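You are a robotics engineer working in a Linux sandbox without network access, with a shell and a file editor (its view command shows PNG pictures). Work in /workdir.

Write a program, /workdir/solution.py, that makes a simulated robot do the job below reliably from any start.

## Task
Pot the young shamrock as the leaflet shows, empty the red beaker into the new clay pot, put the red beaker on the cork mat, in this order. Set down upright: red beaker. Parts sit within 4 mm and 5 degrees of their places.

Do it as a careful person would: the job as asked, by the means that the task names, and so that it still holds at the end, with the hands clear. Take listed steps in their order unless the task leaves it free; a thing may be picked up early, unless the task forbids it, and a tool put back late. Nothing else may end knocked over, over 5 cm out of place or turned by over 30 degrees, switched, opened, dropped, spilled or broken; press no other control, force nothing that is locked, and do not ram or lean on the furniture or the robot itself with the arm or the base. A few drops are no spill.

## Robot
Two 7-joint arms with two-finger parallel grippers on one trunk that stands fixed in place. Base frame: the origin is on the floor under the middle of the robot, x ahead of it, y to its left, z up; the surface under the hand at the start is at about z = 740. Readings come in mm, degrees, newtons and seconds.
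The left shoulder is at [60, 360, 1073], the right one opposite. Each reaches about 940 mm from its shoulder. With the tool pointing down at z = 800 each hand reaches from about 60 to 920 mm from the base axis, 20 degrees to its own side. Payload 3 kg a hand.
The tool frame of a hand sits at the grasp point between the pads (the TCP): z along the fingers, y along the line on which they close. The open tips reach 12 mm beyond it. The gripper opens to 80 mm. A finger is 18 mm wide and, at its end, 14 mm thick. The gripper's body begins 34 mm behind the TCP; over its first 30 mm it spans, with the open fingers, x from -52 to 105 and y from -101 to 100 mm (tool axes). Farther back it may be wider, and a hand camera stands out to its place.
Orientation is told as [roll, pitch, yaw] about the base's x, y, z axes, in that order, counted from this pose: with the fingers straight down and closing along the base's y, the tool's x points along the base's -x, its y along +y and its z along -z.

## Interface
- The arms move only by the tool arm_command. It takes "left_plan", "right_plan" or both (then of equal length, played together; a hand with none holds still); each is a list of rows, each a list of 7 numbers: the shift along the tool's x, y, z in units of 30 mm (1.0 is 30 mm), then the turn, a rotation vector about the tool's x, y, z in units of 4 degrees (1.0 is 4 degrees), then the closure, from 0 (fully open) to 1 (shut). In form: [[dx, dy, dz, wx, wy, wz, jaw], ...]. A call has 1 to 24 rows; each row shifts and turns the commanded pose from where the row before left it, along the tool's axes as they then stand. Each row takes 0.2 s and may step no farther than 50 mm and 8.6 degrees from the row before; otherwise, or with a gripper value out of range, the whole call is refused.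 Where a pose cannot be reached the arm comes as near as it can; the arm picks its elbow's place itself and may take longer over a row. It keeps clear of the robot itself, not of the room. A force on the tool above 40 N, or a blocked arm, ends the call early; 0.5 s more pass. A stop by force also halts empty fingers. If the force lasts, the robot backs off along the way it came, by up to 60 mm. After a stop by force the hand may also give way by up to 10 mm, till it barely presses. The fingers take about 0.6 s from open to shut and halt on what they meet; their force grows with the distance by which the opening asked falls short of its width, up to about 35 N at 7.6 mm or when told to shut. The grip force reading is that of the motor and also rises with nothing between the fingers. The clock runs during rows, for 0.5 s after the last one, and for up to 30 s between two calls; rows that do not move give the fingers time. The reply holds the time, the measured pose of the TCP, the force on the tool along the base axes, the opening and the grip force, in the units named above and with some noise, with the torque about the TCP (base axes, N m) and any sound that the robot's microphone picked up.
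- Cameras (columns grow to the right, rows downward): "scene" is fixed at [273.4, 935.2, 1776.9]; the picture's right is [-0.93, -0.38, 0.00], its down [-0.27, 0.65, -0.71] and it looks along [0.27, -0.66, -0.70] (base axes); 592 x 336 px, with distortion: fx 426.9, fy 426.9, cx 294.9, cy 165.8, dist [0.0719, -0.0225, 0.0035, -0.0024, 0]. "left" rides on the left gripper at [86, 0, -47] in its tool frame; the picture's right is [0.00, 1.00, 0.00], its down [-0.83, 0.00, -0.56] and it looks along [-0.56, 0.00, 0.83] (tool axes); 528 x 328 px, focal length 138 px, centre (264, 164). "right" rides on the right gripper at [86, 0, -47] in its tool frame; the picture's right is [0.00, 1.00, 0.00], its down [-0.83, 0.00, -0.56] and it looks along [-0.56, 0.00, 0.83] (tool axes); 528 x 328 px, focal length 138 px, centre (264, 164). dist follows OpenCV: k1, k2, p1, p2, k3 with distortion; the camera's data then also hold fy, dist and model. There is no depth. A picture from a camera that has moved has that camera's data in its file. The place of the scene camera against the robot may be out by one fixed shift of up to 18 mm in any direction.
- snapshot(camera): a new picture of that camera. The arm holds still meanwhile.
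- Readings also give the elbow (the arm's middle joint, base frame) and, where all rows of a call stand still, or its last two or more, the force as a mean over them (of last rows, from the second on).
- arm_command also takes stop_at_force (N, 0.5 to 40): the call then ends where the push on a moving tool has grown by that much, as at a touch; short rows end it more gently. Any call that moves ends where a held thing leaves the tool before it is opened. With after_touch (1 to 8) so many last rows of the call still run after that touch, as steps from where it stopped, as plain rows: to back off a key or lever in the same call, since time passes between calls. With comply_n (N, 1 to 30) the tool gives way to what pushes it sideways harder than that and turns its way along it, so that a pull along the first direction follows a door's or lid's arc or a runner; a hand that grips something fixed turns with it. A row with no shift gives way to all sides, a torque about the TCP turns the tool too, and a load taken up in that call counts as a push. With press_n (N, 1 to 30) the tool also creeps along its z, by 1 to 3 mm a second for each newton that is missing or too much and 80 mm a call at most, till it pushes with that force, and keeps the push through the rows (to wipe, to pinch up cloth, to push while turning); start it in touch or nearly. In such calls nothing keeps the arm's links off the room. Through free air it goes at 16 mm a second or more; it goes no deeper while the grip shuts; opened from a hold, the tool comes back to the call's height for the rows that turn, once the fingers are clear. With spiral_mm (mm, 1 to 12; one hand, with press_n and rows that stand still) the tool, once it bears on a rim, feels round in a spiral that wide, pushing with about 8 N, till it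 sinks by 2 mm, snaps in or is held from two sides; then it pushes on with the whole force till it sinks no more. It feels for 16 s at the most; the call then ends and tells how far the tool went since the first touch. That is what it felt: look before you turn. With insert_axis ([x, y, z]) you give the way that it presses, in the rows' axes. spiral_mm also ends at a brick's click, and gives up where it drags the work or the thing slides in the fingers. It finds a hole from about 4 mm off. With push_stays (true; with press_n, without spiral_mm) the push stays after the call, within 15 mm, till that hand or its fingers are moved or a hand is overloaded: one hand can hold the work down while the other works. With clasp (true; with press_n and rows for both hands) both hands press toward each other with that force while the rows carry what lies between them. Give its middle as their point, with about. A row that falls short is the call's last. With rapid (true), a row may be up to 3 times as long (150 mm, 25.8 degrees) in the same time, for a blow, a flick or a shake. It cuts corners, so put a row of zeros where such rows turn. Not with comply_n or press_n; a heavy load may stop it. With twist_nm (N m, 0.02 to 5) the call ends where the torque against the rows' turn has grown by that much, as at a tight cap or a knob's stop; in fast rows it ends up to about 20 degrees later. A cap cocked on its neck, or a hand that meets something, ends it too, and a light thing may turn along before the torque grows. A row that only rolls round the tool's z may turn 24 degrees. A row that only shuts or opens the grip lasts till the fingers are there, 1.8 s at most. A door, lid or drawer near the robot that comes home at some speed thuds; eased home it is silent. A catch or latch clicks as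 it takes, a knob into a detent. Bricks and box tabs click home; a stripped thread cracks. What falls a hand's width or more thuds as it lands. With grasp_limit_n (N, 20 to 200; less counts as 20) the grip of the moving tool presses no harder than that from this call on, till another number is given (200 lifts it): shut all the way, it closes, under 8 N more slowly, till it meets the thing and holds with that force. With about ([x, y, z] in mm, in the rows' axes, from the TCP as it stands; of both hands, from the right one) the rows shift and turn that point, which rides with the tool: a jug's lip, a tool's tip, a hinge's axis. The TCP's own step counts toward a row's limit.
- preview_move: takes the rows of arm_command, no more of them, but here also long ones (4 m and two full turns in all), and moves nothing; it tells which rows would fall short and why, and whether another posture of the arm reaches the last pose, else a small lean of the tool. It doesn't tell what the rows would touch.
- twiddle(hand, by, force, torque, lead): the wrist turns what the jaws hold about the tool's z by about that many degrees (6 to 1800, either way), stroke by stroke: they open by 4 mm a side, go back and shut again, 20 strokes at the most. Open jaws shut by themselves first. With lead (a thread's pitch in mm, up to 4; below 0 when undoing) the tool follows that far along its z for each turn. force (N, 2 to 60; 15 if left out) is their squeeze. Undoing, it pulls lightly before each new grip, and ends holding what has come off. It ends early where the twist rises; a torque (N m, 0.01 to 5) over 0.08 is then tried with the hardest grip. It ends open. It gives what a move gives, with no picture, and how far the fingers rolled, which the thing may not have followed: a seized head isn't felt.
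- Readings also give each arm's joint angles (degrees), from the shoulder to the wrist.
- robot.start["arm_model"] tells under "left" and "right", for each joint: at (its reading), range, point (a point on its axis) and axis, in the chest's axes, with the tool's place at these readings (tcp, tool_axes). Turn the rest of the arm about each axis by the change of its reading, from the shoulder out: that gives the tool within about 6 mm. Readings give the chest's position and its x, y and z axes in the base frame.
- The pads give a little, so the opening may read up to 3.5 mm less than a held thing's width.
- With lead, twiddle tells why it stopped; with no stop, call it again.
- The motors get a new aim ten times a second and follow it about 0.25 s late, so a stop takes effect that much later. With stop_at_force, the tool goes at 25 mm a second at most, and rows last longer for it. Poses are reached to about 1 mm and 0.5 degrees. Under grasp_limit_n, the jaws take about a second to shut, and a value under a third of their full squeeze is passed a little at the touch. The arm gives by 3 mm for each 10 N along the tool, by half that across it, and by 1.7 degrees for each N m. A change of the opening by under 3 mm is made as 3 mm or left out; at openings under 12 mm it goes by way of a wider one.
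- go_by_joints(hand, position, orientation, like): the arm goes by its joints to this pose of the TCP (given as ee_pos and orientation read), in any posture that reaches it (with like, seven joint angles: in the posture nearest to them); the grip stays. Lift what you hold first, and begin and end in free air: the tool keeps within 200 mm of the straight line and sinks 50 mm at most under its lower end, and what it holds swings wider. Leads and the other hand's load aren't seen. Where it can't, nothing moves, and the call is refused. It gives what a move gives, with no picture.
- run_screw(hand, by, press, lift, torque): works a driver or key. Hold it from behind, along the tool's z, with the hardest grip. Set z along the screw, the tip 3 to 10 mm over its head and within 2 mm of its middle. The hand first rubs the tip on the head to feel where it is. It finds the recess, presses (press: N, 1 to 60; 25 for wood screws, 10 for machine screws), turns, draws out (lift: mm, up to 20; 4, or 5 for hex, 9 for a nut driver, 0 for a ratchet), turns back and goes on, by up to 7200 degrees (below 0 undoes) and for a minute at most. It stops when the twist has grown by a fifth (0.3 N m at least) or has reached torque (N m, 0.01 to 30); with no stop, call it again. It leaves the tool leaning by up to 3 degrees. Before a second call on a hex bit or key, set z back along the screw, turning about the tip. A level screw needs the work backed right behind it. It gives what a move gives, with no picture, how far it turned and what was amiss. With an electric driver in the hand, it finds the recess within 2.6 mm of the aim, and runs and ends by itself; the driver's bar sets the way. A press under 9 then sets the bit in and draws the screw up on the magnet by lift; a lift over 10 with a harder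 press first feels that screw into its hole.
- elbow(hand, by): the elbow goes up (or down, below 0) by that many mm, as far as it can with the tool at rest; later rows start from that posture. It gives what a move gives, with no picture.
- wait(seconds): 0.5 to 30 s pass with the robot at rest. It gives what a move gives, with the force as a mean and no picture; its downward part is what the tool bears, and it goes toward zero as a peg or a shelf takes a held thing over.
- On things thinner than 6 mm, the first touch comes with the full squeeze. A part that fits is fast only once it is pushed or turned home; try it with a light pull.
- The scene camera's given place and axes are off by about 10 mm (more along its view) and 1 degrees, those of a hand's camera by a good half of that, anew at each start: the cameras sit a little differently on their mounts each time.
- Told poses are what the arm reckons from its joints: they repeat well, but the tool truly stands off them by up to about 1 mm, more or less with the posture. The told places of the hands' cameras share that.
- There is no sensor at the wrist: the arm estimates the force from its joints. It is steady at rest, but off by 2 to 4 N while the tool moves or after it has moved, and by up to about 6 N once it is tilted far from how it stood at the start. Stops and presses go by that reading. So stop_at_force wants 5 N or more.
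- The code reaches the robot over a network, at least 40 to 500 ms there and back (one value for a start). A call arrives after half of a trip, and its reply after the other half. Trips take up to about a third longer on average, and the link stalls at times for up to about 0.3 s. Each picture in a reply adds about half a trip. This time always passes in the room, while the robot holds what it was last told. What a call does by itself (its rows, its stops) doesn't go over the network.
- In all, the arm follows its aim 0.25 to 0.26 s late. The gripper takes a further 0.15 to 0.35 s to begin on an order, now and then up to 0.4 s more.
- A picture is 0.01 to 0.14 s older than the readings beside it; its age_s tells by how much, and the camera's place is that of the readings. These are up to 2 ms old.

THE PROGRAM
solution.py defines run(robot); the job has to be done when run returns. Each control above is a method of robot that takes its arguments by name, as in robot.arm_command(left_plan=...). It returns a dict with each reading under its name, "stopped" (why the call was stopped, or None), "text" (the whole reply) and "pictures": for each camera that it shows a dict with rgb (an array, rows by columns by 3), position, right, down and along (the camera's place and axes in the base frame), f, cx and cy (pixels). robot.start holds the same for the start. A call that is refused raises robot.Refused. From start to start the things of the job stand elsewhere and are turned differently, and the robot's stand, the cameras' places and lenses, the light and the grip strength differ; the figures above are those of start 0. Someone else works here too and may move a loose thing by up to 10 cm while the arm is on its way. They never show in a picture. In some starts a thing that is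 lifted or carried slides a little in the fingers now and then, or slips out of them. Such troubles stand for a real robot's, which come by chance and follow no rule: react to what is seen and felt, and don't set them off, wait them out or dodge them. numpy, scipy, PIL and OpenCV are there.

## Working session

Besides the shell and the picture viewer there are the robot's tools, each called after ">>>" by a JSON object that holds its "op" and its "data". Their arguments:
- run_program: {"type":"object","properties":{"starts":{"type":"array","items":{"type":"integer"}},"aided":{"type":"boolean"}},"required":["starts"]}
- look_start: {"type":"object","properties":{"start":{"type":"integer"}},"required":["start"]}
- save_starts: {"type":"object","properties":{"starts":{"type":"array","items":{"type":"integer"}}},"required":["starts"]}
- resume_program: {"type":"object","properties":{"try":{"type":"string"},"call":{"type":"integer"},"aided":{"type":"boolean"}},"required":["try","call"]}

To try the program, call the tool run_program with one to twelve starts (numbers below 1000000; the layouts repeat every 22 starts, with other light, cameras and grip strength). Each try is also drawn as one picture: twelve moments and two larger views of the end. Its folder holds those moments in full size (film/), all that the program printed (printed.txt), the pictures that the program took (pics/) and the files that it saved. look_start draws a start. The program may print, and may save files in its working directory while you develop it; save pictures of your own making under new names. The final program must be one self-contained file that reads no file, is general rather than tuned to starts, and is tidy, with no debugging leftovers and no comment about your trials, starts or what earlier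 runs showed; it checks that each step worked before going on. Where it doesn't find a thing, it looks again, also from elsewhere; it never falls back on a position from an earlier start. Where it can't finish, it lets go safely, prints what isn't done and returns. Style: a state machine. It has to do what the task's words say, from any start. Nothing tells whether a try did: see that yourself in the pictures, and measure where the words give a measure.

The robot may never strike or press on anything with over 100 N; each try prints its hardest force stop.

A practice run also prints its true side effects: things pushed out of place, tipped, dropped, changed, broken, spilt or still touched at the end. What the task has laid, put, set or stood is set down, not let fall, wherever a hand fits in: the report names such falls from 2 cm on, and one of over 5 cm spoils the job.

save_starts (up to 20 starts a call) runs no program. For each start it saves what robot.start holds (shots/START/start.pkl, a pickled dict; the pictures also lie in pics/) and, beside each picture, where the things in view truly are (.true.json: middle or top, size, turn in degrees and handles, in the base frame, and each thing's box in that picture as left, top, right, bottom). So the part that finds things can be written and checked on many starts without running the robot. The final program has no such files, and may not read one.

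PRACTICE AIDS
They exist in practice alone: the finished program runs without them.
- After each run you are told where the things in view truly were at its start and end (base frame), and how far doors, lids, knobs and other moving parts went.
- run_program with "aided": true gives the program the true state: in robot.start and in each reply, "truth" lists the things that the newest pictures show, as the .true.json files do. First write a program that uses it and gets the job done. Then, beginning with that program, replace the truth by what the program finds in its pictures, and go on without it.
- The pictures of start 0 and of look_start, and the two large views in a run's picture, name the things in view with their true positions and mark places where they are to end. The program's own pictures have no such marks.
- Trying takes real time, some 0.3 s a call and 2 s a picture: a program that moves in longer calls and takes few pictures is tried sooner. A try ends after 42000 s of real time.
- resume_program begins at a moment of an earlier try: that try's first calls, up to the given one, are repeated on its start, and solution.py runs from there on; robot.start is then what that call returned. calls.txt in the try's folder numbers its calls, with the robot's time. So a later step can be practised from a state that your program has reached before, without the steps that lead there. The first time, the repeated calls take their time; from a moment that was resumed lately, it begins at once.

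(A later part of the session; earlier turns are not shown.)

View /workdir/tmp/a.png

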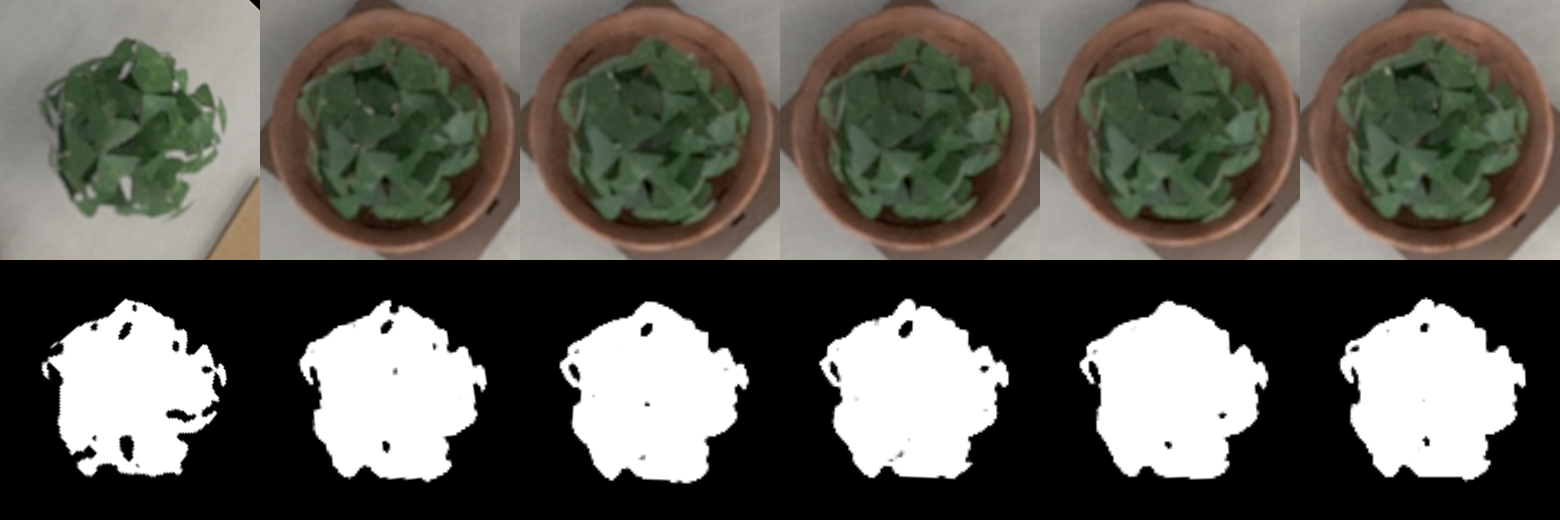

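```bash
cd /workdir && ls && cat build.sh && wc -l src/*
```

```text
__pycache__
build.sh
bundle.py
carve.py
carve2.py
debug_tail.py
ed.py
ev.py
kin.py
lg.sh
lib0.py
measure.py
pics
runs
search.py
shots
show.py
showlog.py
showlog2.py
solution.py
src
start0
tmp
tools.py
#!/bin/bash
# build.sh [debug [extra tail]]
cd /workdir; cat src/*.py > solution.py
[ -n "$1" ] && cat debug_tail.py >> solution.py
[ -n "$2" ] && cat "$2" >> solution.py
python3 -m py_compile solution.py && wc -l solution.py
  108 src/00_head.py
  126 src/10_shapes.py
  163 src/20_arm.py
  330 src/30_eyes.py
  308 src/40_planner.py
  411 src/50_job.py
 1446 total
```

```bash
cd /workdir && cat src/00_head.py src/10_shapes.py src/20_arm.py
```

```text
"""Pot the young shamrock as the leaflet shows, pour the soil in, and put the beaker on the cork mat.

The job is a state machine (class Job). It rests on a model of the things on the table (World), on the hand
cameras that keep this model up to date (Eyes), on a planner that picks grips and paths in it (Planner), and on
the two arms (Arm). Lengths are in mm and angles in degrees, joint angles in radians. A pose is a 4 x 4 matrix in
the base frame; the pose of a thing is that of the middle of its foot.
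"""
from collections import namedtuple
from itertools import product

import cv2
import numpy as np
from scipy.ndimage import map_coordinates, maximum_filter1d
from scipy.spatial.transform import Rotation

# ---------------------------------------------------------------------------------------------------- geometry

TABLE = 740.0
UP = np.array([0.0, 0.0, 1.0])
POINTING_DOWN = np.diag([-1.0, 1.0, -1.0])


def heading(azimuth):
    """The level unit vector at this azimuth."""
    return np.array([np.cos(np.radians(azimuth)), np.sin(np.radians(azimuth)), 0.0])


def bearing(vector):
    """The azimuth of a vector."""
    return np.degrees(np.arctan2(vector[1], vector[0]))


def wrapped(angle):
    return (angle + 180.0) % 360.0 - 180.0


def frame(position=(0.0, 0.0, 0.0), axes=np.eye(3)):
    pose = np.eye(4)
    pose[:3, :3], pose[:3, 3] = axes, position
    return pose


def turning(vector):
    """The rotation matrix of a rotation vector."""
    return Rotation.from_rotvec(np.radians(vector)).as_matrix()


def upright(x=0.0, y=0.0, z=0.0, yaw=0.0):
    return frame((x, y, z), turning(UP * yaw))


def shifted(pose, offset):
    return frame(offset) @ pose


def backed(pose, distance):
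    """A tool pose, drawn back along the fingers."""
    return pose @ frame((0.0, 0.0, -distance))


def inverse(pose):
    return np.linalg.inv(pose)


def place_of(pose):
    return pose[..., :3, 3]


def yaw_of(pose):
    return bearing(pose[:3, 0])


def tilt_of(pose):
    return np.degrees(np.arccos(np.clip(pose[2, 2], -1.0, 1.0)))


def apply(pose, points):
    """Points given in a frame, or in each of a stack of frames, as seen from outside."""
    return points @ np.swapaxes(pose[..., :3, :3], -1, -2) + pose[..., None, :3, 3]


def turn_between(first, second):
    """The rotation vector that leads from one pose to another, in the axes of the first."""
    return np.degrees(Rotation.from_matrix(first[:3, :3].T @ second[:3, :3]).as_rotvec())


def apart(first, second):
    """The distance and the angle between two poses."""
    return np.linalg.norm(place_of(first) - place_of(second)), np.linalg.norm(turn_between(first, second))


def blend(first, second, share):
    return frame(place_of(first) + share * (place_of(second) - place_of(first)),
                 first[:3, :3] @ turning(share * turn_between(first, second)))


def leaning(azimuth, lean, camera_up=False):
    """Tool axes with the fingers leaning from straight down toward an azimuth; the jaws close level."""
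    ahead, angle = heading(azimuth), np.radians(lean)
    along = np.sin(angle) * ahead - np.cos(angle) * UP
    camera = (np.cos(angle) * ahead + np.sin(angle) * UP) * (1 if camera_up else -1)
    return np.column_stack([camera, np.cross(along, camera), along])


def unit(vectors):
    return vectors / np.maximum(np.linalg.norm(vectors, axis=-1, keepdims=True), 1e-9)


# ------------------------------------------------------------------------------------------------------ things

def ring(radius, z, count=64):
    angles = np.linspace(0, 2 * np.pi, count, endpoint=False)
    return np.column_stack([radius * np.cos(angles), radius * np.sin(angles), np.full(count, float(z))])


def corners(box):
    """The corners of a box that is given by its spans along x, y and z."""
    return np.array(list(product(*box)), float)


def lattice(box, spacing):
    """Points all over the faces of a box."""
    points = np.array(list(product(*(np.linspace(a, b, int(np.ceil(abs(b - a) / spacing)) + 1) for a, b in box))))
    return points[np.isclose(points[:, :, None], np.array(box)).any(axis=(1, 2))]


class Turned:
    """A round solid, given by its half section (radius, z); each hull lists the circles of a convex part of it."""
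    SCALE, SIZE, FLOOR = 2, 400, 200

    def __init__(self, section, *hulls):
        section = np.array(section, float)
        solid = np.zeros((self.SIZE * self.SCALE,) * 2, np.uint8)
        cv2.fillPoly(solid, [np.rint((section + (0, self.FLOOR)) * self.SCALE).astype(np.int32)], 1)
        outside, inside = (cv2.distanceTransform(m, cv2.DIST_L2, cv2.DIST_MASK_PRECISE) for m in (1 - solid, solid))
        self.field = (outside - inside) / self.SCALE
        self.hulls = [np.vstack([ring(*circle) for circle in hull]) for hull in hulls or [section]]
        self.skin = np.vstack([ring(r, z, int(r / 2) + 1) for r, z in section])
        self.radius, self.height = section.max(axis=0)

    def distance(self, points):
        cells = np.stack([points[..., 2] + self.FLOOR, np.hypot(points[..., 0], points[..., 1])]) * self.SCALE
        rows, columns = np.clip(np.rint(cells).astype(int), 0, len(self.field) - 1)
        return self.field[rows, columns]


class Boxes:
    """A solid made of boxes, which may all lean by one angle about x."""

    def __init__(self, *boxes, lean=0.0):
        self.boxes, self.axes = np.array(boxes, float), turning((lean, 0.0, 0.0))
        self.hulls = [lattice(box, 14) @ self.axes.T for box in boxes]
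        self.skin = np.vstack(self.hulls)
        self.radius, self.height = np.hypot(*self.skin.T[:2]).max(), self.skin[:, 2].max()

    def distance(self, points):
        beyond = np.abs((points @ self.axes)[..., None, :] - self.boxes.mean(axis=2)) - np.ptp(self.boxes, axis=2) / 2
        return (np.linalg.norm(np.maximum(beyond, 0), axis=-1) + np.minimum(beyond.max(axis=-1), 0)).min(axis=-1)


class Stand(Boxes):
    """A box with a round recess."""

    def distance(self, points):
        recess = np.maximum(np.linalg.norm((points - RECESS)[..., :2], axis=-1) - 67.5, 6 - points[..., 2])
        return np.maximum(super().distance(points), -recess)


SHAPES = {
    "stand": Stand(((-87.7, 87.7), (-103.7, 103.7), (0, 20.2))),
    "saucer": Turned([(0, 0), (64.2, 0), (71.55, 26.2), (65.8, 26.2), (54.7, 4.5), (0, 4.5)]),
    "pot": Turned([(0, 0), (47, 0), (56, 34), (66, 68.6), (69, 68.6), (70.7, 85.4), (64.5, 85.4), (42.2, 7), (0, 7)],
                  [(47, 0), (66, 68.6)], [(69, 68.6), (70.7, 85.4)]),
    "drainage disc": Turned([(0, 0), (27.7, 0), (27.7, 11), (0, 11)]),
    "coir disc": Turned([(0, 0), (27.7, 0), (27.7, 12), (0, 12)]),
    "shamrock": Turned([(0, 0), (22, 0), (27.5, 46), (48, 62), (48, 80), (42, 90), (29, 110), (16, 121), (0, 128)],
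                       [(22, 0), (27.5, 46)]),
    "label": Boxes(((-27.7, 27.7), (-2, 2), (14, 43.4)), ((-7, 7), (-2, 2), (0, 14))),
    "block": Boxes(((-34, 34), (-25, 25), (0, 21))),
    "beaker": Turned([(0, 0), (25.8, 0), (26.7, 35), (27.6, 70), (28.5, 105), (29.4, 139.7), (27, 139.7), (23, 4), (0, 4)]),
    "mat": Boxes(((-54.8, 54.8), (-54.8, 54.8), (0, 5))),
    "leaflet": Boxes(((-210, 210), (0, 4), (0, 297)), lean=-27.0),
}

SLOT = np.array([0.0, -87.5, 21.0])
RECESS = np.array([0.0, 16.0, 0.0])
SEATS = {name: frame(RECESS + UP * height) for name, height in
         {"saucer": 6.0, "pot": 11.5, "drainage disc": 19.0, "coir disc": 31.0, "shamrock": 44.0}.items()}
SEATS["label"] = frame(SLOT - UP * 14)

# The gripper in its tool frame: housing, connector, camera and the camera's stalk.
PALM = [((-20, 20), (-100, 100), (-60, -34)), ((-28, 28), (-102, 102), (-155, -60)),
        ((-52, -28), (-16, 16), (-80, -44)), ((72, 114), (-16, 16), (-82, -50)), ((28, 72), (-5, 5), (-98, -72))]
PALM_POINTS = np.vstack([lattice(box, 11 if box[2][1] > -55 else 22) for box in PALM])
LENS, GAZE = np.array([86.0, 0.0, -47.0]), np.array([-0.5633, 0.0, 0.8262])


def fingers(opening):
    """The boxes of both fingers in the tool frame."""
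    sections = ((9, 14, (0, 12)), (10, 17, (-8, 0)), (10.5, 22, (-17, -8)), (10.5, 25, (-34, -17)))
    return [((-width, width), sorted((side * opening / 2, side * (opening / 2 + thickness))), span)
            for side in (1, -1) for width, thickness, span in sections]


def gripper_points(opening):
    return np.vstack([PALM_POINTS] + [lattice(box, 9) for box in fingers(opening)])


class World(dict):
    """The poses of the things, by name."""

    def without(self, *names):
        return World({name: pose for name, pose in self.items() if name not in names})

    def moved(self, name, pose):
        return World({**self, name: pose})

    def distance(self, points, limit=60.0, table=True):
        """How far the points are from the nearest thing or the table, up to a limit."""
        flat = points.reshape(-1, 3)
        nearest = np.minimum(flat[:, 2] - TABLE, limit) if table else np.full(len(flat), limit)
        for name, pose in self.items():
            shape = SHAPES[name]
            offset, span = flat - place_of(pose), shape.radius + limit + shape.height * np.hypot(*pose[:2, 2])
            near = (offset[:, 0] ** 2 + offset[:, 1] ** 2 < span ** 2) & (offset[:, 2] < shape.height + span)
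            nearest[near] = np.minimum(nearest[near], shape.distance(offset[near] @ pose[:3, :3]))
        return nearest.reshape(points.shape[:-1])

    def clearance(self, poses, points, limit=25.0, table=True):
        """For each pose, the gap that is left round the points that ride with it."""
        return np.concatenate([self.distance(apply(poses[k:k + 200], points), limit, table).min(axis=1)
                               for k in range(0, len(poses), 200)])


# -------------------------------------------------------------------------------------------------------- arms

class Chain:
    """The kinematics of one arm, for many postures at once."""

    def __init__(self, model, chest, chest_axes):
        axes, origin = np.array(chest_axes, float).T, np.array(chest, float)
        self.at = np.radians(model["at"])
        self.low, self.high = np.radians(model["range"]).T
        self.points = np.array(model["point"]) @ axes.T + origin
        self.axes = unit(np.array(model["axis"]) @ axes.T)
        self.tool = frame(axes @ model["tcp"] + origin, axes @ np.array(model["tool_axes"]).T)
        self.cross = np.array([np.cross(np.eye(3), axis) for axis in self.axes])
        self.shoulder = self.points[0]

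    def forward(self, joints):
        """The tool's poses, and a point on each joint's axis with its direction."""
        count = len(joints)
        turned, moved = np.tile(np.eye(3), (count, 1, 1)), np.zeros((count, 3))
        points, axes = np.empty((count, 7, 3)), np.empty((count, 7, 3))
        for j, cross in enumerate(self.cross):
            points[:, j], axes[:, j] = turned @ self.points[j] + moved, turned @ self.axes[j]
            angle = (joints[:, j] - self.at[j])[:, None, None]
            turned = turned @ (np.eye(3) + np.sin(angle) * cross + (1 - np.cos(angle)) * (cross @ cross))
            moved = points[:, j] - turned @ self.points[j]
        poses = np.tile(np.eye(4), (count, 1, 1))
        poses[:, :3, :3], poses[:, :3, 3] = turned, moved
        return poses @ self.tool, points, axes

    def converge(self, joints, goals, rounds):
        """Postures near the given ones that reach the goals with the elbow up, and whether they do."""
        joints = joints.copy()
        for left in range(rounds, -1, -1):
            poses, points, axes = self.forward(joints)
            twist = Rotation.from_matrix(goals[..., :3, :3] @ np.swapaxes(poses[:, :3, :3], 1, 2)).as_rotvec()
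            error = np.hstack([(place_of(goals) - place_of(poses)) / 300, twist])
            size = np.linalg.norm(error, axis=1)
            if not left:
                return joints, size < 0.004
            error *= np.minimum(1.0, 0.4 / np.maximum(size, 1e-9))[:, None]
            effect = np.concatenate([np.cross(axes, place_of(poses)[:, None] - points) / 300, axes], axis=2)
            drift = np.zeros_like(joints)
            drift[:, 2] = -0.2 * joints[:, 2] * (left > 2)
            error -= np.einsum("nj,njk->nk", drift, effect)
            normal = np.swapaxes(effect, 1, 2) @ effect + 1e-3 * np.eye(6)
            joints += drift + (effect @ np.linalg.solve(normal, error[..., None]))[..., 0]
            joints[:, :6] = np.clip(joints[:, :6], self.low[:6], self.high[:6])

    def strain(self, joints):
        """How awkward postures are; infinite next to a joint's stop, a stretched elbow or a straight wrist."""
        room = np.degrees(np.minimum(joints - self.low, self.high - joints))
        room[:, 3] = np.minimum(room[:, 3], np.degrees(joints[:, 3]) - 32)
        room[:, 5] = np.minimum(room[:, 5], np.degrees(joints[:, 5]) - 8)
        return np.where(room.min(axis=1) > 7, ((14 / np.maximum(room, 1.0)) ** 2).sum(axis=1), np.inf)

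    def solve(self, goals):
        """The easiest posture for each goal, and its strain."""
        wrists = np.radians([0.0, 100.0, -100.0])
        goals = np.repeat(goals, len(wrists), axis=0)
        reach = place_of(backed(goals, 200)) - self.shoulder
        seeds = np.tile(np.radians([0.0, 20.0, 0.0, 95.0, 0.0, 85.0, 0.0]), (len(goals), 1))
        seeds[:, 0] = np.arctan2(reach[:, 1], reach[:, 0]) * self.axes[0, 2]
        seeds[:, 4] = np.resize(wrists, len(goals))
        poses, _, axes = self.forward(seeds)
        roll = np.swapaxes(poses[:, :3, :3], 1, 2) @ goals[:, :3, :3]
        sense = np.sum(axes[:, 6] * poses[:, :3, 2], axis=1)
        seeds[:, 6] = sense * np.arctan2(roll[:, 1, 0] - roll[:, 0, 1], roll[:, 0, 0] + roll[:, 1, 1])
        joints, reached = self.converge(seeds, goals, 24)
        joints[:, 6] = (joints[:, 6] - self.low[6]) % (2 * np.pi) + self.low[6]
        strain = np.where(reached, self.strain(joints), np.inf).reshape(-1, len(wrists))
        best = strain.argmin(axis=1)
        each = np.arange(len(best))
        return joints.reshape(-1, len(wrists), 7)[each, best], strain[each, best]

    def clearance(self, joints, world):
        """The gap that wrist and forearm leave in each posture."""
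        poses, points, axes = self.forward(joints)
        elbow, wrist = points[:, 3], points[:, 5]
        balls = [(place_of(backed(poses, depth)), radius) for depth, radius in ((150, 48), (207, 56), (245, 50))]
        balls += [(wrist + side * axes[:, 5], 55) for side in (-40, 0, 40)]
        balls += [(wrist + share * (elbow - wrist), 65) for share in (0.2, 0.4, 0.6, 0.8, 1.0)]
        centres, radii = zip(*balls)
        return (world.distance(np.stack(centres, axis=1), 90.0) - radii).min(axis=1)

    def trace(self, joints, poses):
        """The postures on a way through these poses, and the worst strain on it."""
        postures, joints = [], joints[None]
        for pose in poses:
            joints, reached = self.converge(joints, pose, 7)
            if not reached[0]:
                return None, np.inf
            postures.append(joints[0])
        postures = np.array(postures)
        return postures, self.strain(postures).max()


class Arm:
    """One arm with its gripper. Both arms share one dict that holds the newest readings."""

    def __init__(self, robot, side, readings):
        self.robot, self.side, self.readings = robot, side, readings
        self.chain = Chain(readings["arm_model"][side], readings["chest position"], readings["chest axes"])
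        self.outward = np.sign(self.chain.shoulder[1])
        self.closure = 0.0

    def read(self, name):
        return self.readings[self.side + "_" + name]

    @property
    def pose(self):
        axes = Rotation.from_euler("xyz", self.read("orientation"), degrees=True).as_matrix() @ POINTING_DOWN
        return frame(self.read("ee_pos"), axes)

    @property
    def joints(self):
        return np.radians(self.read("joint angles"))

    @property
    def opening(self):
        return self.read("opening")

    def command(self, rows, **options):
        self.readings.update(self.robot.arm_command(**{self.side + "_plan": rows}, **options))

    def follow(self, poses, step=30.0, turn=6.0, **options):
        """Move through the poses, at most so far in a row, easing in and out. True if the tool got there."""
        track = [self.pose] + list(poses)
        efforts = [max(*np.divide(apart(a, b), (step, turn)), 1e-3) for a, b in zip(track, track[1:])]
        marks = np.concatenate([[0.0], np.cumsum(efforts)])
        calls = int(np.ceil(marks[-1] / 22))
        count = int(np.ceil(marks[-1] / calls + 1.6))
        pace = np.minimum(1.0, np.minimum(np.arange(1, count + 1), np.arange(count, 0, -1)) / 2.5)
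        for call in range(calls):
            rows, last = [], self.pose
            for mark in (call + np.cumsum(pace) / pace.sum()) * marks[-1] / calls:
                leg = min(np.searchsorted(marks, mark), len(efforts)) - 1
                pose = blend(track[leg], track[leg + 1], (mark - marks[leg]) / efforts[leg])
                shift = last[:3, :3].T @ (place_of(pose) - place_of(last))
                rows.append([*(shift / 30).tolist(), *(turn_between(last, pose) / 4).tolist(), self.closure])
                last = pose
            self.command(rows, **options)
            distance, angle = apart(self.pose, last)
            if self.readings["stopped"] or distance > 5 or angle > 3:
                return False
        return True

    def swing(self, pose, joints):
        """Go by the joints to a pose, in the posture nearest to the given one. True if the tool got there."""
        angles = Rotation.from_matrix(pose[:3, :3] @ POINTING_DOWN).as_euler("xyz", degrees=True)
        try:
            self.readings.update(self.robot.go_by_joints(hand=self.side, position=place_of(pose).tolist(),
                                                         orientation=angles.tolist(),
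                                                         like=np.degrees(joints).tolist()))
        except self.robot.Refused:
            return False
        distance, angle = apart(self.pose, pose)
        return distance < 8 and angle < 4

    def set_jaws(self, opening, **options):
        self.closure = float(np.clip(1 - opening / 80, 0.0, 1.0))
        self.command([[0.0] * 6 + [self.closure]], **options)
```

```bash
cd /workdir && cat src/30_eyes.py
```

```text
# ------------------------------------------------------------------------------------------------------ vision

# Spans of hue, saturation and brightness, all from logarithms of the colour against that of the table top.
ANY = (-999.0, 999.0)
COLOURS = {
    "stand": ((20, 42), (0.17, 0.45), (-2.2, -0.35)),
    "saucer": ((174, 200), (0.17, 9.0), ANY),
    "pot": ((21, 37), (0.38, 9.0), ANY),
    "drainage disc": ((28, 80), (0.027, 0.13), (-1.3, 9.0)),
    "pale": ((10, 90), (-1.0, 0.4), (-1.3, 9.0)),
    "coir disc": ((39, 52), (0.42, 0.85), ANY),
    "shamrock": (ANY, (-1.0, 0.25), (-9.0, -0.7)),
    "leaves": ((108, 150), (0.2, 9.0), ANY),
    "label": ((71, 92), (0.45, 9.0), ANY),
    "block": ((38, 57), (0.18, 0.46), (-2.0, -0.38)),
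    "beaker": ((0, 19), (0.36, 9.0), ANY),
    "mat": ((50, 63), (0.29, 0.5), (-0.8, 0.3)),
    "leaflet": (ANY, (-1.0, 0.3), (-0.3, 9.0)),
}

# How each thing is searched for: the colour and height of slices through it, and the turns to try.
SEARCHES = {
    "saucer": ([("saucer", 25)], [0]),
    "pot": ([("pot", 10), ("pot", 45), ("pot", 84)], [0]),
    "beaker": ([("beaker", 10), ("beaker", 70), ("beaker", 135)], [0]),
    "stand": ([("stand", 20)], range(0, 180, 5)),
    "mat": ([("mat", 5)], range(0, 90, 5)),
    "shamrock": ([("shamrock", 8), ("leaves", 80), ("leaves", 100)], [0]),
    "label": ([("label", 22), ("label", 40)], range(-180, 0, 8)),
    "leaflet": ([("leaflet", 130), ("leaflet", 180), ("leaflet", 230)], range(-114, -65, 3)),
    "coir disc": ([("coir disc", 12)], [0]),
}
TABLE_REGION = ((500.0, 1130.0), (-660.0, 660.0))

# How far a fit may shift and turn a pose along and about its own axes.
RESTING = (20.0, 20.0, 0.0, 0.0, 0.0, 10.0)
NUDGED = (3.0, 3.0, 0.0, 0.0, 0.0, 1.0)
MOUNTED = (4.0, 4.0, 8.0, 0.6, 0.6, 0.6)

# The radius of the shamrock's leaves as seen from straight above, all the way round from its x axis.
FOLIAGE = (37, 43, 46, 47, 44, 36, 38, 40, 43, 44, 46, 45, 41, 39, 41, 43, 44, 45,
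           43, 42, 40, 40, 41, 42, 42, 42, 37, 35, 36, 39, 41, 43, 41, 44, 41, 38)
FOLIAGE_HEIGHT, FOLIAGE_EYE = 80.0, 240.0
HOLES = np.vstack([ring(0, 0, 1), ring(16, 0, 6)])

# A measured pose, the share of what was looked at that bears it out, and how many points of it were in sight.
Fit = namedtuple("Fit", "pose support count")
SURE, GONE, FEW = 0.55, 0.3, 40
NEAREST = 30.0


class Camera:
    """What has been learnt about a hand camera: its true seat on the mount, and the colour it gives the table."""

    def __init__(self):
        self.mount, self.white = np.eye(4), None


class View:
    """One picture of a hand camera."""

    def __init__(self, picture, camera, tool, opening, load=None):
        self.rgb, self.camera, self.tool, self.opening = picture["rgb"].astype(np.float32), camera, tool, opening
        self.load = load or World()
        self.told = frame(apply(tool, LENS[None])[0], np.column_stack([picture[k] for k in ("right", "down", "along")]))
        self.focal, self.centre = picture["f"], np.array([picture["cx"], picture["cy"]]) - 0.5
        self.maps = {}

    @property
    def eye(self):
        return place_of(self.told @ self.camera.mount)

    def project(self, points, mount=None):
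        """The pixels of points; those behind the camera land far outside of the picture."""
        pose = self.told @ (self.camera.mount if mount is None else mount)
        local = (points - place_of(pose)) @ pose[:3, :3]
        return np.clip(local[..., :2] / np.maximum(local[..., 2:], 1e-3) * self.focal + self.centre, -2e4, 2e4)

    def likeness(self, colour, softness=1.0):
        """How much each pixel looks like a colour, from 0 to 1."""
        if (colour, softness) not in self.maps:
            rgb = cv2.GaussianBlur(self.rgb, (0, 0), 0.6) / self.camera.white
            red, green, blue = np.moveaxis(np.log(rgb + 0.02), -1, 0)
            hue = (np.degrees(np.arctan2(green - blue, red - green)) + 90) % 360 - 90
            features = hue, np.hypot(green - blue, red - green), np.log(rgb.mean(axis=-1) + 0.02)
            result = np.ones_like(hue)
            for feature, (low, high), soft in zip(features, COLOURS[colour], (5.0, 0.008 + 0.12 * features[1], 0.2)):
                result *= np.clip(0.5 + np.minimum(feature - low, high - feature) / (soft * softness), 0.0, 1.0)
            self.maps[colour, softness] = result.astype(np.float32)
        return self.maps[colour, softness]

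    def unhidden(self, margin, subject=None):
        """1 where the own gripper, grown by a margin, and its load, unless that is the subject, hide nothing."""
        mask = np.ones(self.rgb.shape[:2], np.float32)
        solids = [apply(self.tool, corners(np.array(box) + (-margin, margin)))
                  for box in fingers(self.opening) + [((-20, 20), (-100, 100), (-40, -34))]]
        solids += [apply(pose, SHAPES[name].skin) for name, pose in self.load.without(subject).items()]
        for solid in solids:
            cv2.fillConvexPoly(mask, cv2.convexHull(np.rint(self.project(solid)).astype(np.int32)), 0.0)
        return mask

    @staticmethod
    def sample(image, pixels):
        return map_coordinates(image, [pixels[..., 1], pixels[..., 0]], order=1)

    def in_sight(self, points, world):
        """Whether no thing stands between each point and the camera."""
        lengths = np.minimum(np.arange(3.0, 300.0, 3.0), np.linalg.norm(self.eye - points, axis=1)[:, None])
        rays = points[:, None] + unit(self.eye - points)[:, None] * lengths[..., None]
        return world.distance(rays, 2.0, table=False).min(axis=1, initial=2.0) > 0.5

    def shown(self, points, world):
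        """The pixels of those points that nothing hides."""
        pixels = self.project(points)
        return pixels[(self.sample(self.unhidden(2), pixels) > 0.99) & self.in_sight(points, world)]

    def outline(self, name, pose, world):
        """Points of a thing on its outline, as far as nothing hides them, with their pixels and outward normals."""
        unhidden = cv2.erode(self.unhidden(1.5, name), np.ones((3, 3)), borderValue=0)
        parts, polygons = [(np.zeros((0, 3)), np.zeros((0, 2)))], []
        for hull in SHAPES[name].hulls:
            hull = hull[apply(inverse(self.told) @ pose, hull)[:, 2] > NEAREST / 3]
            if len(hull) < 4:
                continue
            pixels = self.project(apply(pose, hull)).astype(np.float32)
            loop = cv2.convexHull(pixels, returnPoints=False)[:, 0]
            loop = np.append(loop, loop[0])
            shares = np.linspace(0, 1, 32, endpoint=False)[:, None, None]
            points = (hull[loop[:-1]] * (1 - shares) + hull[loop[1:]] * shares).swapaxes(0, 1).reshape(-1, 3)
            steps = np.repeat(np.diff(pixels[loop], axis=0), len(shares), axis=0)
            track = self.project(apply(pose, points)).clip(0, unhidden.shape[::-1])
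            walked = np.concatenate([[0.0], np.cumsum(np.linalg.norm(np.diff(track, axis=0), axis=1) + 1e-6)])
            marks = np.arange(0.5, walked[-1], max(1.5, walked[-1] / 250))
            points = np.column_stack([np.interp(marks, walked, axis) for axis in points.T])
            parts.append((points, unit(steps[np.searchsorted(walked, marks) - 1][:, ::-1] * (1, -1))))
            polygons.append(pixels[loop])
        points, normals = (np.vstack(column) for column in zip(*parts))
        placed = apply(pose, points)
        pixels = self.project(placed)
        free = np.minimum(*(self.sample(unhidden, pixels + side * normals) for side in (3, -3))) > 0.99
        free &= apply(inverse(self.told), placed)[:, 2] > NEAREST
        for polygon in polygons if len(polygons) > 1 else []:
            free &= np.array([cv2.pointPolygonTest(polygon, tuple(p), False) < 0 for p in pixels + normals], bool)
        free[free] = self.in_sight(placed[free], world.without(name))
        return points[free], pixels[free], normals[free]

    def edges(self, colour, pixels, normals, reach):
        """How far along each normal the colour ends, and where such an edge was found."""
        steps = np.arange(-reach - 3, reach + 3.01, 0.25)
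        line = pixels[:, None] + steps[:, None] * normals[:, None]
        rgb = np.stack([self.sample(self.rgb[..., c], line) for c in range(3)], axis=-1)
        rgb = 3 * rgb - 2 * self.camera.white * np.mean(rgb / self.camera.white, axis=-1, keepdims=True)
        tone = self.likeness("pale", 6) if colour == "drainage disc" else -0.5 * self.likeness("leaflet", 6)
        like = np.cumsum(self.sample(self.likeness(colour, 6) + tone, line), axis=1)
        contrast = np.linalg.norm(rgb[:, 15:-9] - rgb[:, 9:-15], axis=-1)
        ending = (like[:, 9:-15] - like[:, :-24] - like[:, 24:] + like[:, 15:-9]) / 9
        peak = np.zeros(contrast.shape, bool)
        peak[:, 1:-1] = (contrast[:, 1:-1] >= contrast[:, :-2]) & (contrast[:, 1:-1] >= contrast[:, 2:])
        score = peak * (contrast > 4) * (ending > 0.05) * ending * contrast
        score *= 1 - 0.4 * (steps[12:-12] / reach) ** 2
        best = score.argmax(axis=1).clip(1, score.shape[1] - 2)
        before, top, after = (np.take_along_axis(contrast, best[:, None] + k, axis=1)[:, 0] for k in (-1, 0, 1))
        fraction = np.clip(0.5 * (before - after) / np.minimum(before - 2 * top + after, -1e-6), -1, 1)
        return steps[best + 12] + 0.25 * fraction, score.max(axis=1, initial=0.0) > 0


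def grid_of(region, cell):
    return np.stack(np.meshgrid(*(np.arange(low, high, cell) for low, high in region), indexing="ij"), axis=-1)


def raised(grid, z):
    return np.concatenate([grid, np.full(grid.shape[:-1] + (1,), float(z))], axis=-1)


def learn_white(views):
    """The table top is the commonest pale colour at the table's height."""
    points = raised(grid_of(((540, 900), (-500, 500)), 8), TABLE).reshape(-1, 3)
    samples = []
    for view in views:
        pixels = view.project(points)
        pixels = pixels[view.sample(view.unhidden(12), pixels) > 0.99]
        samples.append(np.column_stack([view.sample(view.rgb[..., c], pixels) for c in range(3)]))
    samples = np.vstack(samples)
    white = np.median(samples, axis=0)
    for _ in range(3):
        white = np.median(samples[np.ptp(np.log((samples + 2) / white), axis=1) < 0.08], axis=0)
    return white


def search(name, views, world, region=TABLE_REGION, base=TABLE, margin=2.0):
    """The free place where slices through a thing best match its colours in the views, and how well they do."""
    slices, yaws = SEARCHES[name]
    shape, cell = SHAPES[name], 8.0 if name == "leaflet" else 3.0
    grid = grid_of(region, cell)
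    half = int(shape.radius / cell) + 8
    local = grid_of([(-half * cell, (half + 0.5) * cell)] * 2, cell)
    scores = np.zeros((len(yaws),) + grid.shape[:2], np.float32)
    for colour, height in slices:
        points = raised(grid, base + height)
        total, weight = np.zeros(grid.shape[:2], np.float32), np.zeros(grid.shape[:2], np.float32)
        for view in views:
            pixels = view.project(points).astype(np.float32)
            trust = cv2.remap(view.unhidden(margin), pixels, None, cv2.INTER_LINEAR)
            trust *= (300 / np.linalg.norm(points - view.eye, axis=-1)) ** 2
            total += trust * cv2.remap(view.likeness(colour), pixels, None, cv2.INTER_LINEAR)
            weight += trust
        plan = total / (weight + 0.05)
        for score, yaw in zip(scores, yaws):
            section = raised(local, height) @ turning(UP * yaw)
            solid = shape.distance(section) < cell * 0.6
            inside = cv2.fillConvexPoly(np.zeros(solid.shape, np.uint8), cv2.convexHull(
                cv2.findNonZero(solid.astype(np.uint8))), 1)
            gap = cv2.distanceTransform(1 - inside, cv2.DIST_L2, 3)
            around = (gap > 1.5) & (gap < 5)
            if name == "leaflet":
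                # Only the ends of a board tell it from what lies before and behind it.
                around &= np.abs(section[..., 0]) > 215
                inside[np.abs(section[..., 0]) < 165] = 0
            kernel = inside / inside.sum() - 0.7 * around / around.sum()
            score += cv2.filter2D(plan, -1, kernel.astype(np.float32), borderType=cv2.BORDER_CONSTANT) / len(slices)
    scores[:, world.without(name, "mat", "block").distance(raised(grid, base + 10), 30.0, table=False) < 8] = 0
    turn, row, column = np.unravel_index(scores.argmax(), scores.shape)
    return upright(*grid[row, column], base, yaws[turn]), float(scores.max())


def fit(views, world, freedom, reaches=(10, 6, 3, 2, 1.5), cameras=(), about=None):
    """Fit the outlines of some things, and the mounts of some cameras, to the edges in the views.

    The freedom of each thing is told along and about its own axes, or those of the frame given as about.
    """
    starts = {**{name: world[name] for name in freedom}, **{camera: camera.mount for camera in cameras}}
    spreads = {**freedom, **{camera: MOUNTED for camera in cameras}}
    unknowns = [(key, axis) for key in starts for axis in range(6) if spreads[key][axis]]
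    values = np.zeros(len(unknowns))

    def pose_at(key, values):
        change = np.zeros(6)
        for (owner, axis), value in zip(unknowns, values):
            if owner == key:
                change[axis] = value * spreads[key][axis]
        pivot = starts[key] if about is None else about
        return pivot @ frame(change[:3], turning(change[3:])) @ inverse(pivot) @ starts[key]

    def misses(group, values):
        view, name, points, targets, normals = group
        mount = pose_at(view.camera, values) if view.camera in cameras else None
        return np.sum((view.project(apply(pose_at(name, values), points), mount) - targets) * normals, axis=1)

    for reach in reaches:
        groups, counts = [], dict.fromkeys(freedom, 0)
        for view, name in product(views, freedom):
            points, pixels, normals = view.outline(name, pose_at(name, values), world)
            # From very near, a millimetre is more than a pixel and counts as the unit of error.
            zoom = np.maximum(1.0, view.focal / np.linalg.norm(apply(pose_at(name, values), points) - view.eye, axis=1))
            offsets, found = view.edges(name, pixels, normals, reach * (np.median(zoom) if len(zoom) else 1.0))
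            counts[name] += len(points)
            targets = pixels + offsets[:, None] * normals
            groups.append((view, name, points[found], targets[found], (normals / zoom[:, None])[found]))
        errors = np.concatenate([misses(group, values) for group in groups])
        slopes = np.column_stack([np.concatenate([
            (misses(group, values + 0.01 * nudge) - misses(group, values)) / 0.01
            if key in (group[1], group[0].camera) else np.zeros(len(group[2])) for group in groups])
            for (key, _), nudge in zip(unknowns, np.eye(len(unknowns)))])
        step = np.zeros(len(unknowns))
        for scale in reach * np.array([1.0, 0.5, 0.3, 0.2, 0.2]):
            weighted = slopes.T / (1 + ((errors + slopes @ step) / scale) ** 2)
            step = -np.linalg.solve(weighted @ slopes + 2 * np.eye(len(step)), weighted @ errors + 2 * values)
        values += step
        for camera in cameras:
            camera.mount = pose_at(camera, values)
    close = dict.fromkeys(freedom, 0)
    for group in groups:
        close[group[1]] += int(np.sum(np.abs(misses(group, values)) < 0.9))
    return {name: Fit(pose_at(name, values), close[name] / max(counts[name], 1), counts[name]) for name in freedom}


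def darkness(views, world, points):
    """How dark some points look in the views that show them, against the table; 0 if none does."""
    levels = np.concatenate([view.sample(view.rgb[..., 1], view.shown(points, world)) / view.camera.white[1]
                             for view in views])
    return 1 - np.median(levels) if len(levels) else 0.0


def fit_holes(views, region, base):
    """The drainage disc's pose from its seven holes: its colour is too like that of the table."""
    grid, patch = grid_of(region, 1.0), raised(grid_of([(-19, 20)] * 2, 1.0), 0)
    fits = []
    for view in views:
        pixels = view.project(raised(grid, base + SHAPES["drainage disc"].height)).astype(np.float32)
        plan = np.log(cv2.remap(view.rgb[..., 1], pixels, None, cv2.INTER_LINEAR) + 5)
        spread = np.sqrt(np.abs(cv2.blur(plan ** 2, (39, 39)) - cv2.blur(plan, (39, 39)) ** 2) + 1e-4)
        for yaw in range(0, 60, 6):
            holes = np.exp(-np.sum((patch[..., None, :] - apply(upright(yaw=yaw), HOLES)) ** 2, axis=-1) / 7).sum(-1)
            match = cv2.filter2D(plan, -1, (holes.mean() - holes) / (holes.std() * holes.size)) / spread
            place = np.average(grid.reshape(-1, 2), axis=0, weights=np.exp(40 * (match - match.max())).ravel())
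            fits.append(Fit(upright(*place, base), float(match.max()), match.size))
    return max(fits, key=lambda each: each.support)


def fit_foliage(view, pose):
    """The shamrock's pose from the outline of its leaves in a view from above."""
    known = np.fft.rfft(FOLIAGE)[:len(FOLIAGE) // 2] * 2 / len(FOLIAGE)
    circles = np.array([ring(radius, FOLIAGE_HEIGHT, 180) for radius in np.arange(28.25, 58.0, 0.5)])
    place = place_of(pose)
    for _ in range(6):
        outline = 28 + 0.5 * view.sample(view.likeness("leaves"), view.project(circles + place)).sum(axis=0)
        seen = np.fft.rfft(outline)[:len(known)] * 2 / len(outline)
        matches = np.fft.irfft(np.concatenate([[0, 0], (seen * known.conj())[2:]]), 360) * 180
        yaw = matches.argmax()
        offset = seen[1] - known[1] * np.exp(-1j * np.radians(yaw))
        place = place + (offset.real, -offset.imag, 0.0)
    likeness = matches.max() / (np.linalg.norm(seen[2:]) * np.linalg.norm(known[2:]) + 1e-6)
    return Fit(upright(*place, yaw), likeness * (abs(seen[0] - known[0]) < 10), len(outline))


def surroundings(pose, span):
    return [(centre - span, centre + span) for centre in place_of(pose)[:2]]


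def measure(name, view, world, freedom=NUDGED):
    """The pose of a thing near the place where it is thought to be."""
    pose = world[name]
    if name == "shamrock":
        heart = view.shown(apply(pose, np.vstack([ring(30, 75, 30), ring(20, 100, 30)])), world.without(name))
        return Fit(pose, view.sample(view.likeness("leaves"), heart).sum() / max(len(heart), 1), len(heart))
    if name == "drainage disc":
        return fit_holes([view], surroundings(pose, 30), pose[2, 3])
    return fit([view], world, {name: freedom}, (6, 4, 2, 1.5) if freedom is NUDGED else (10, 6, 3, 2, 1.5))[name]
```

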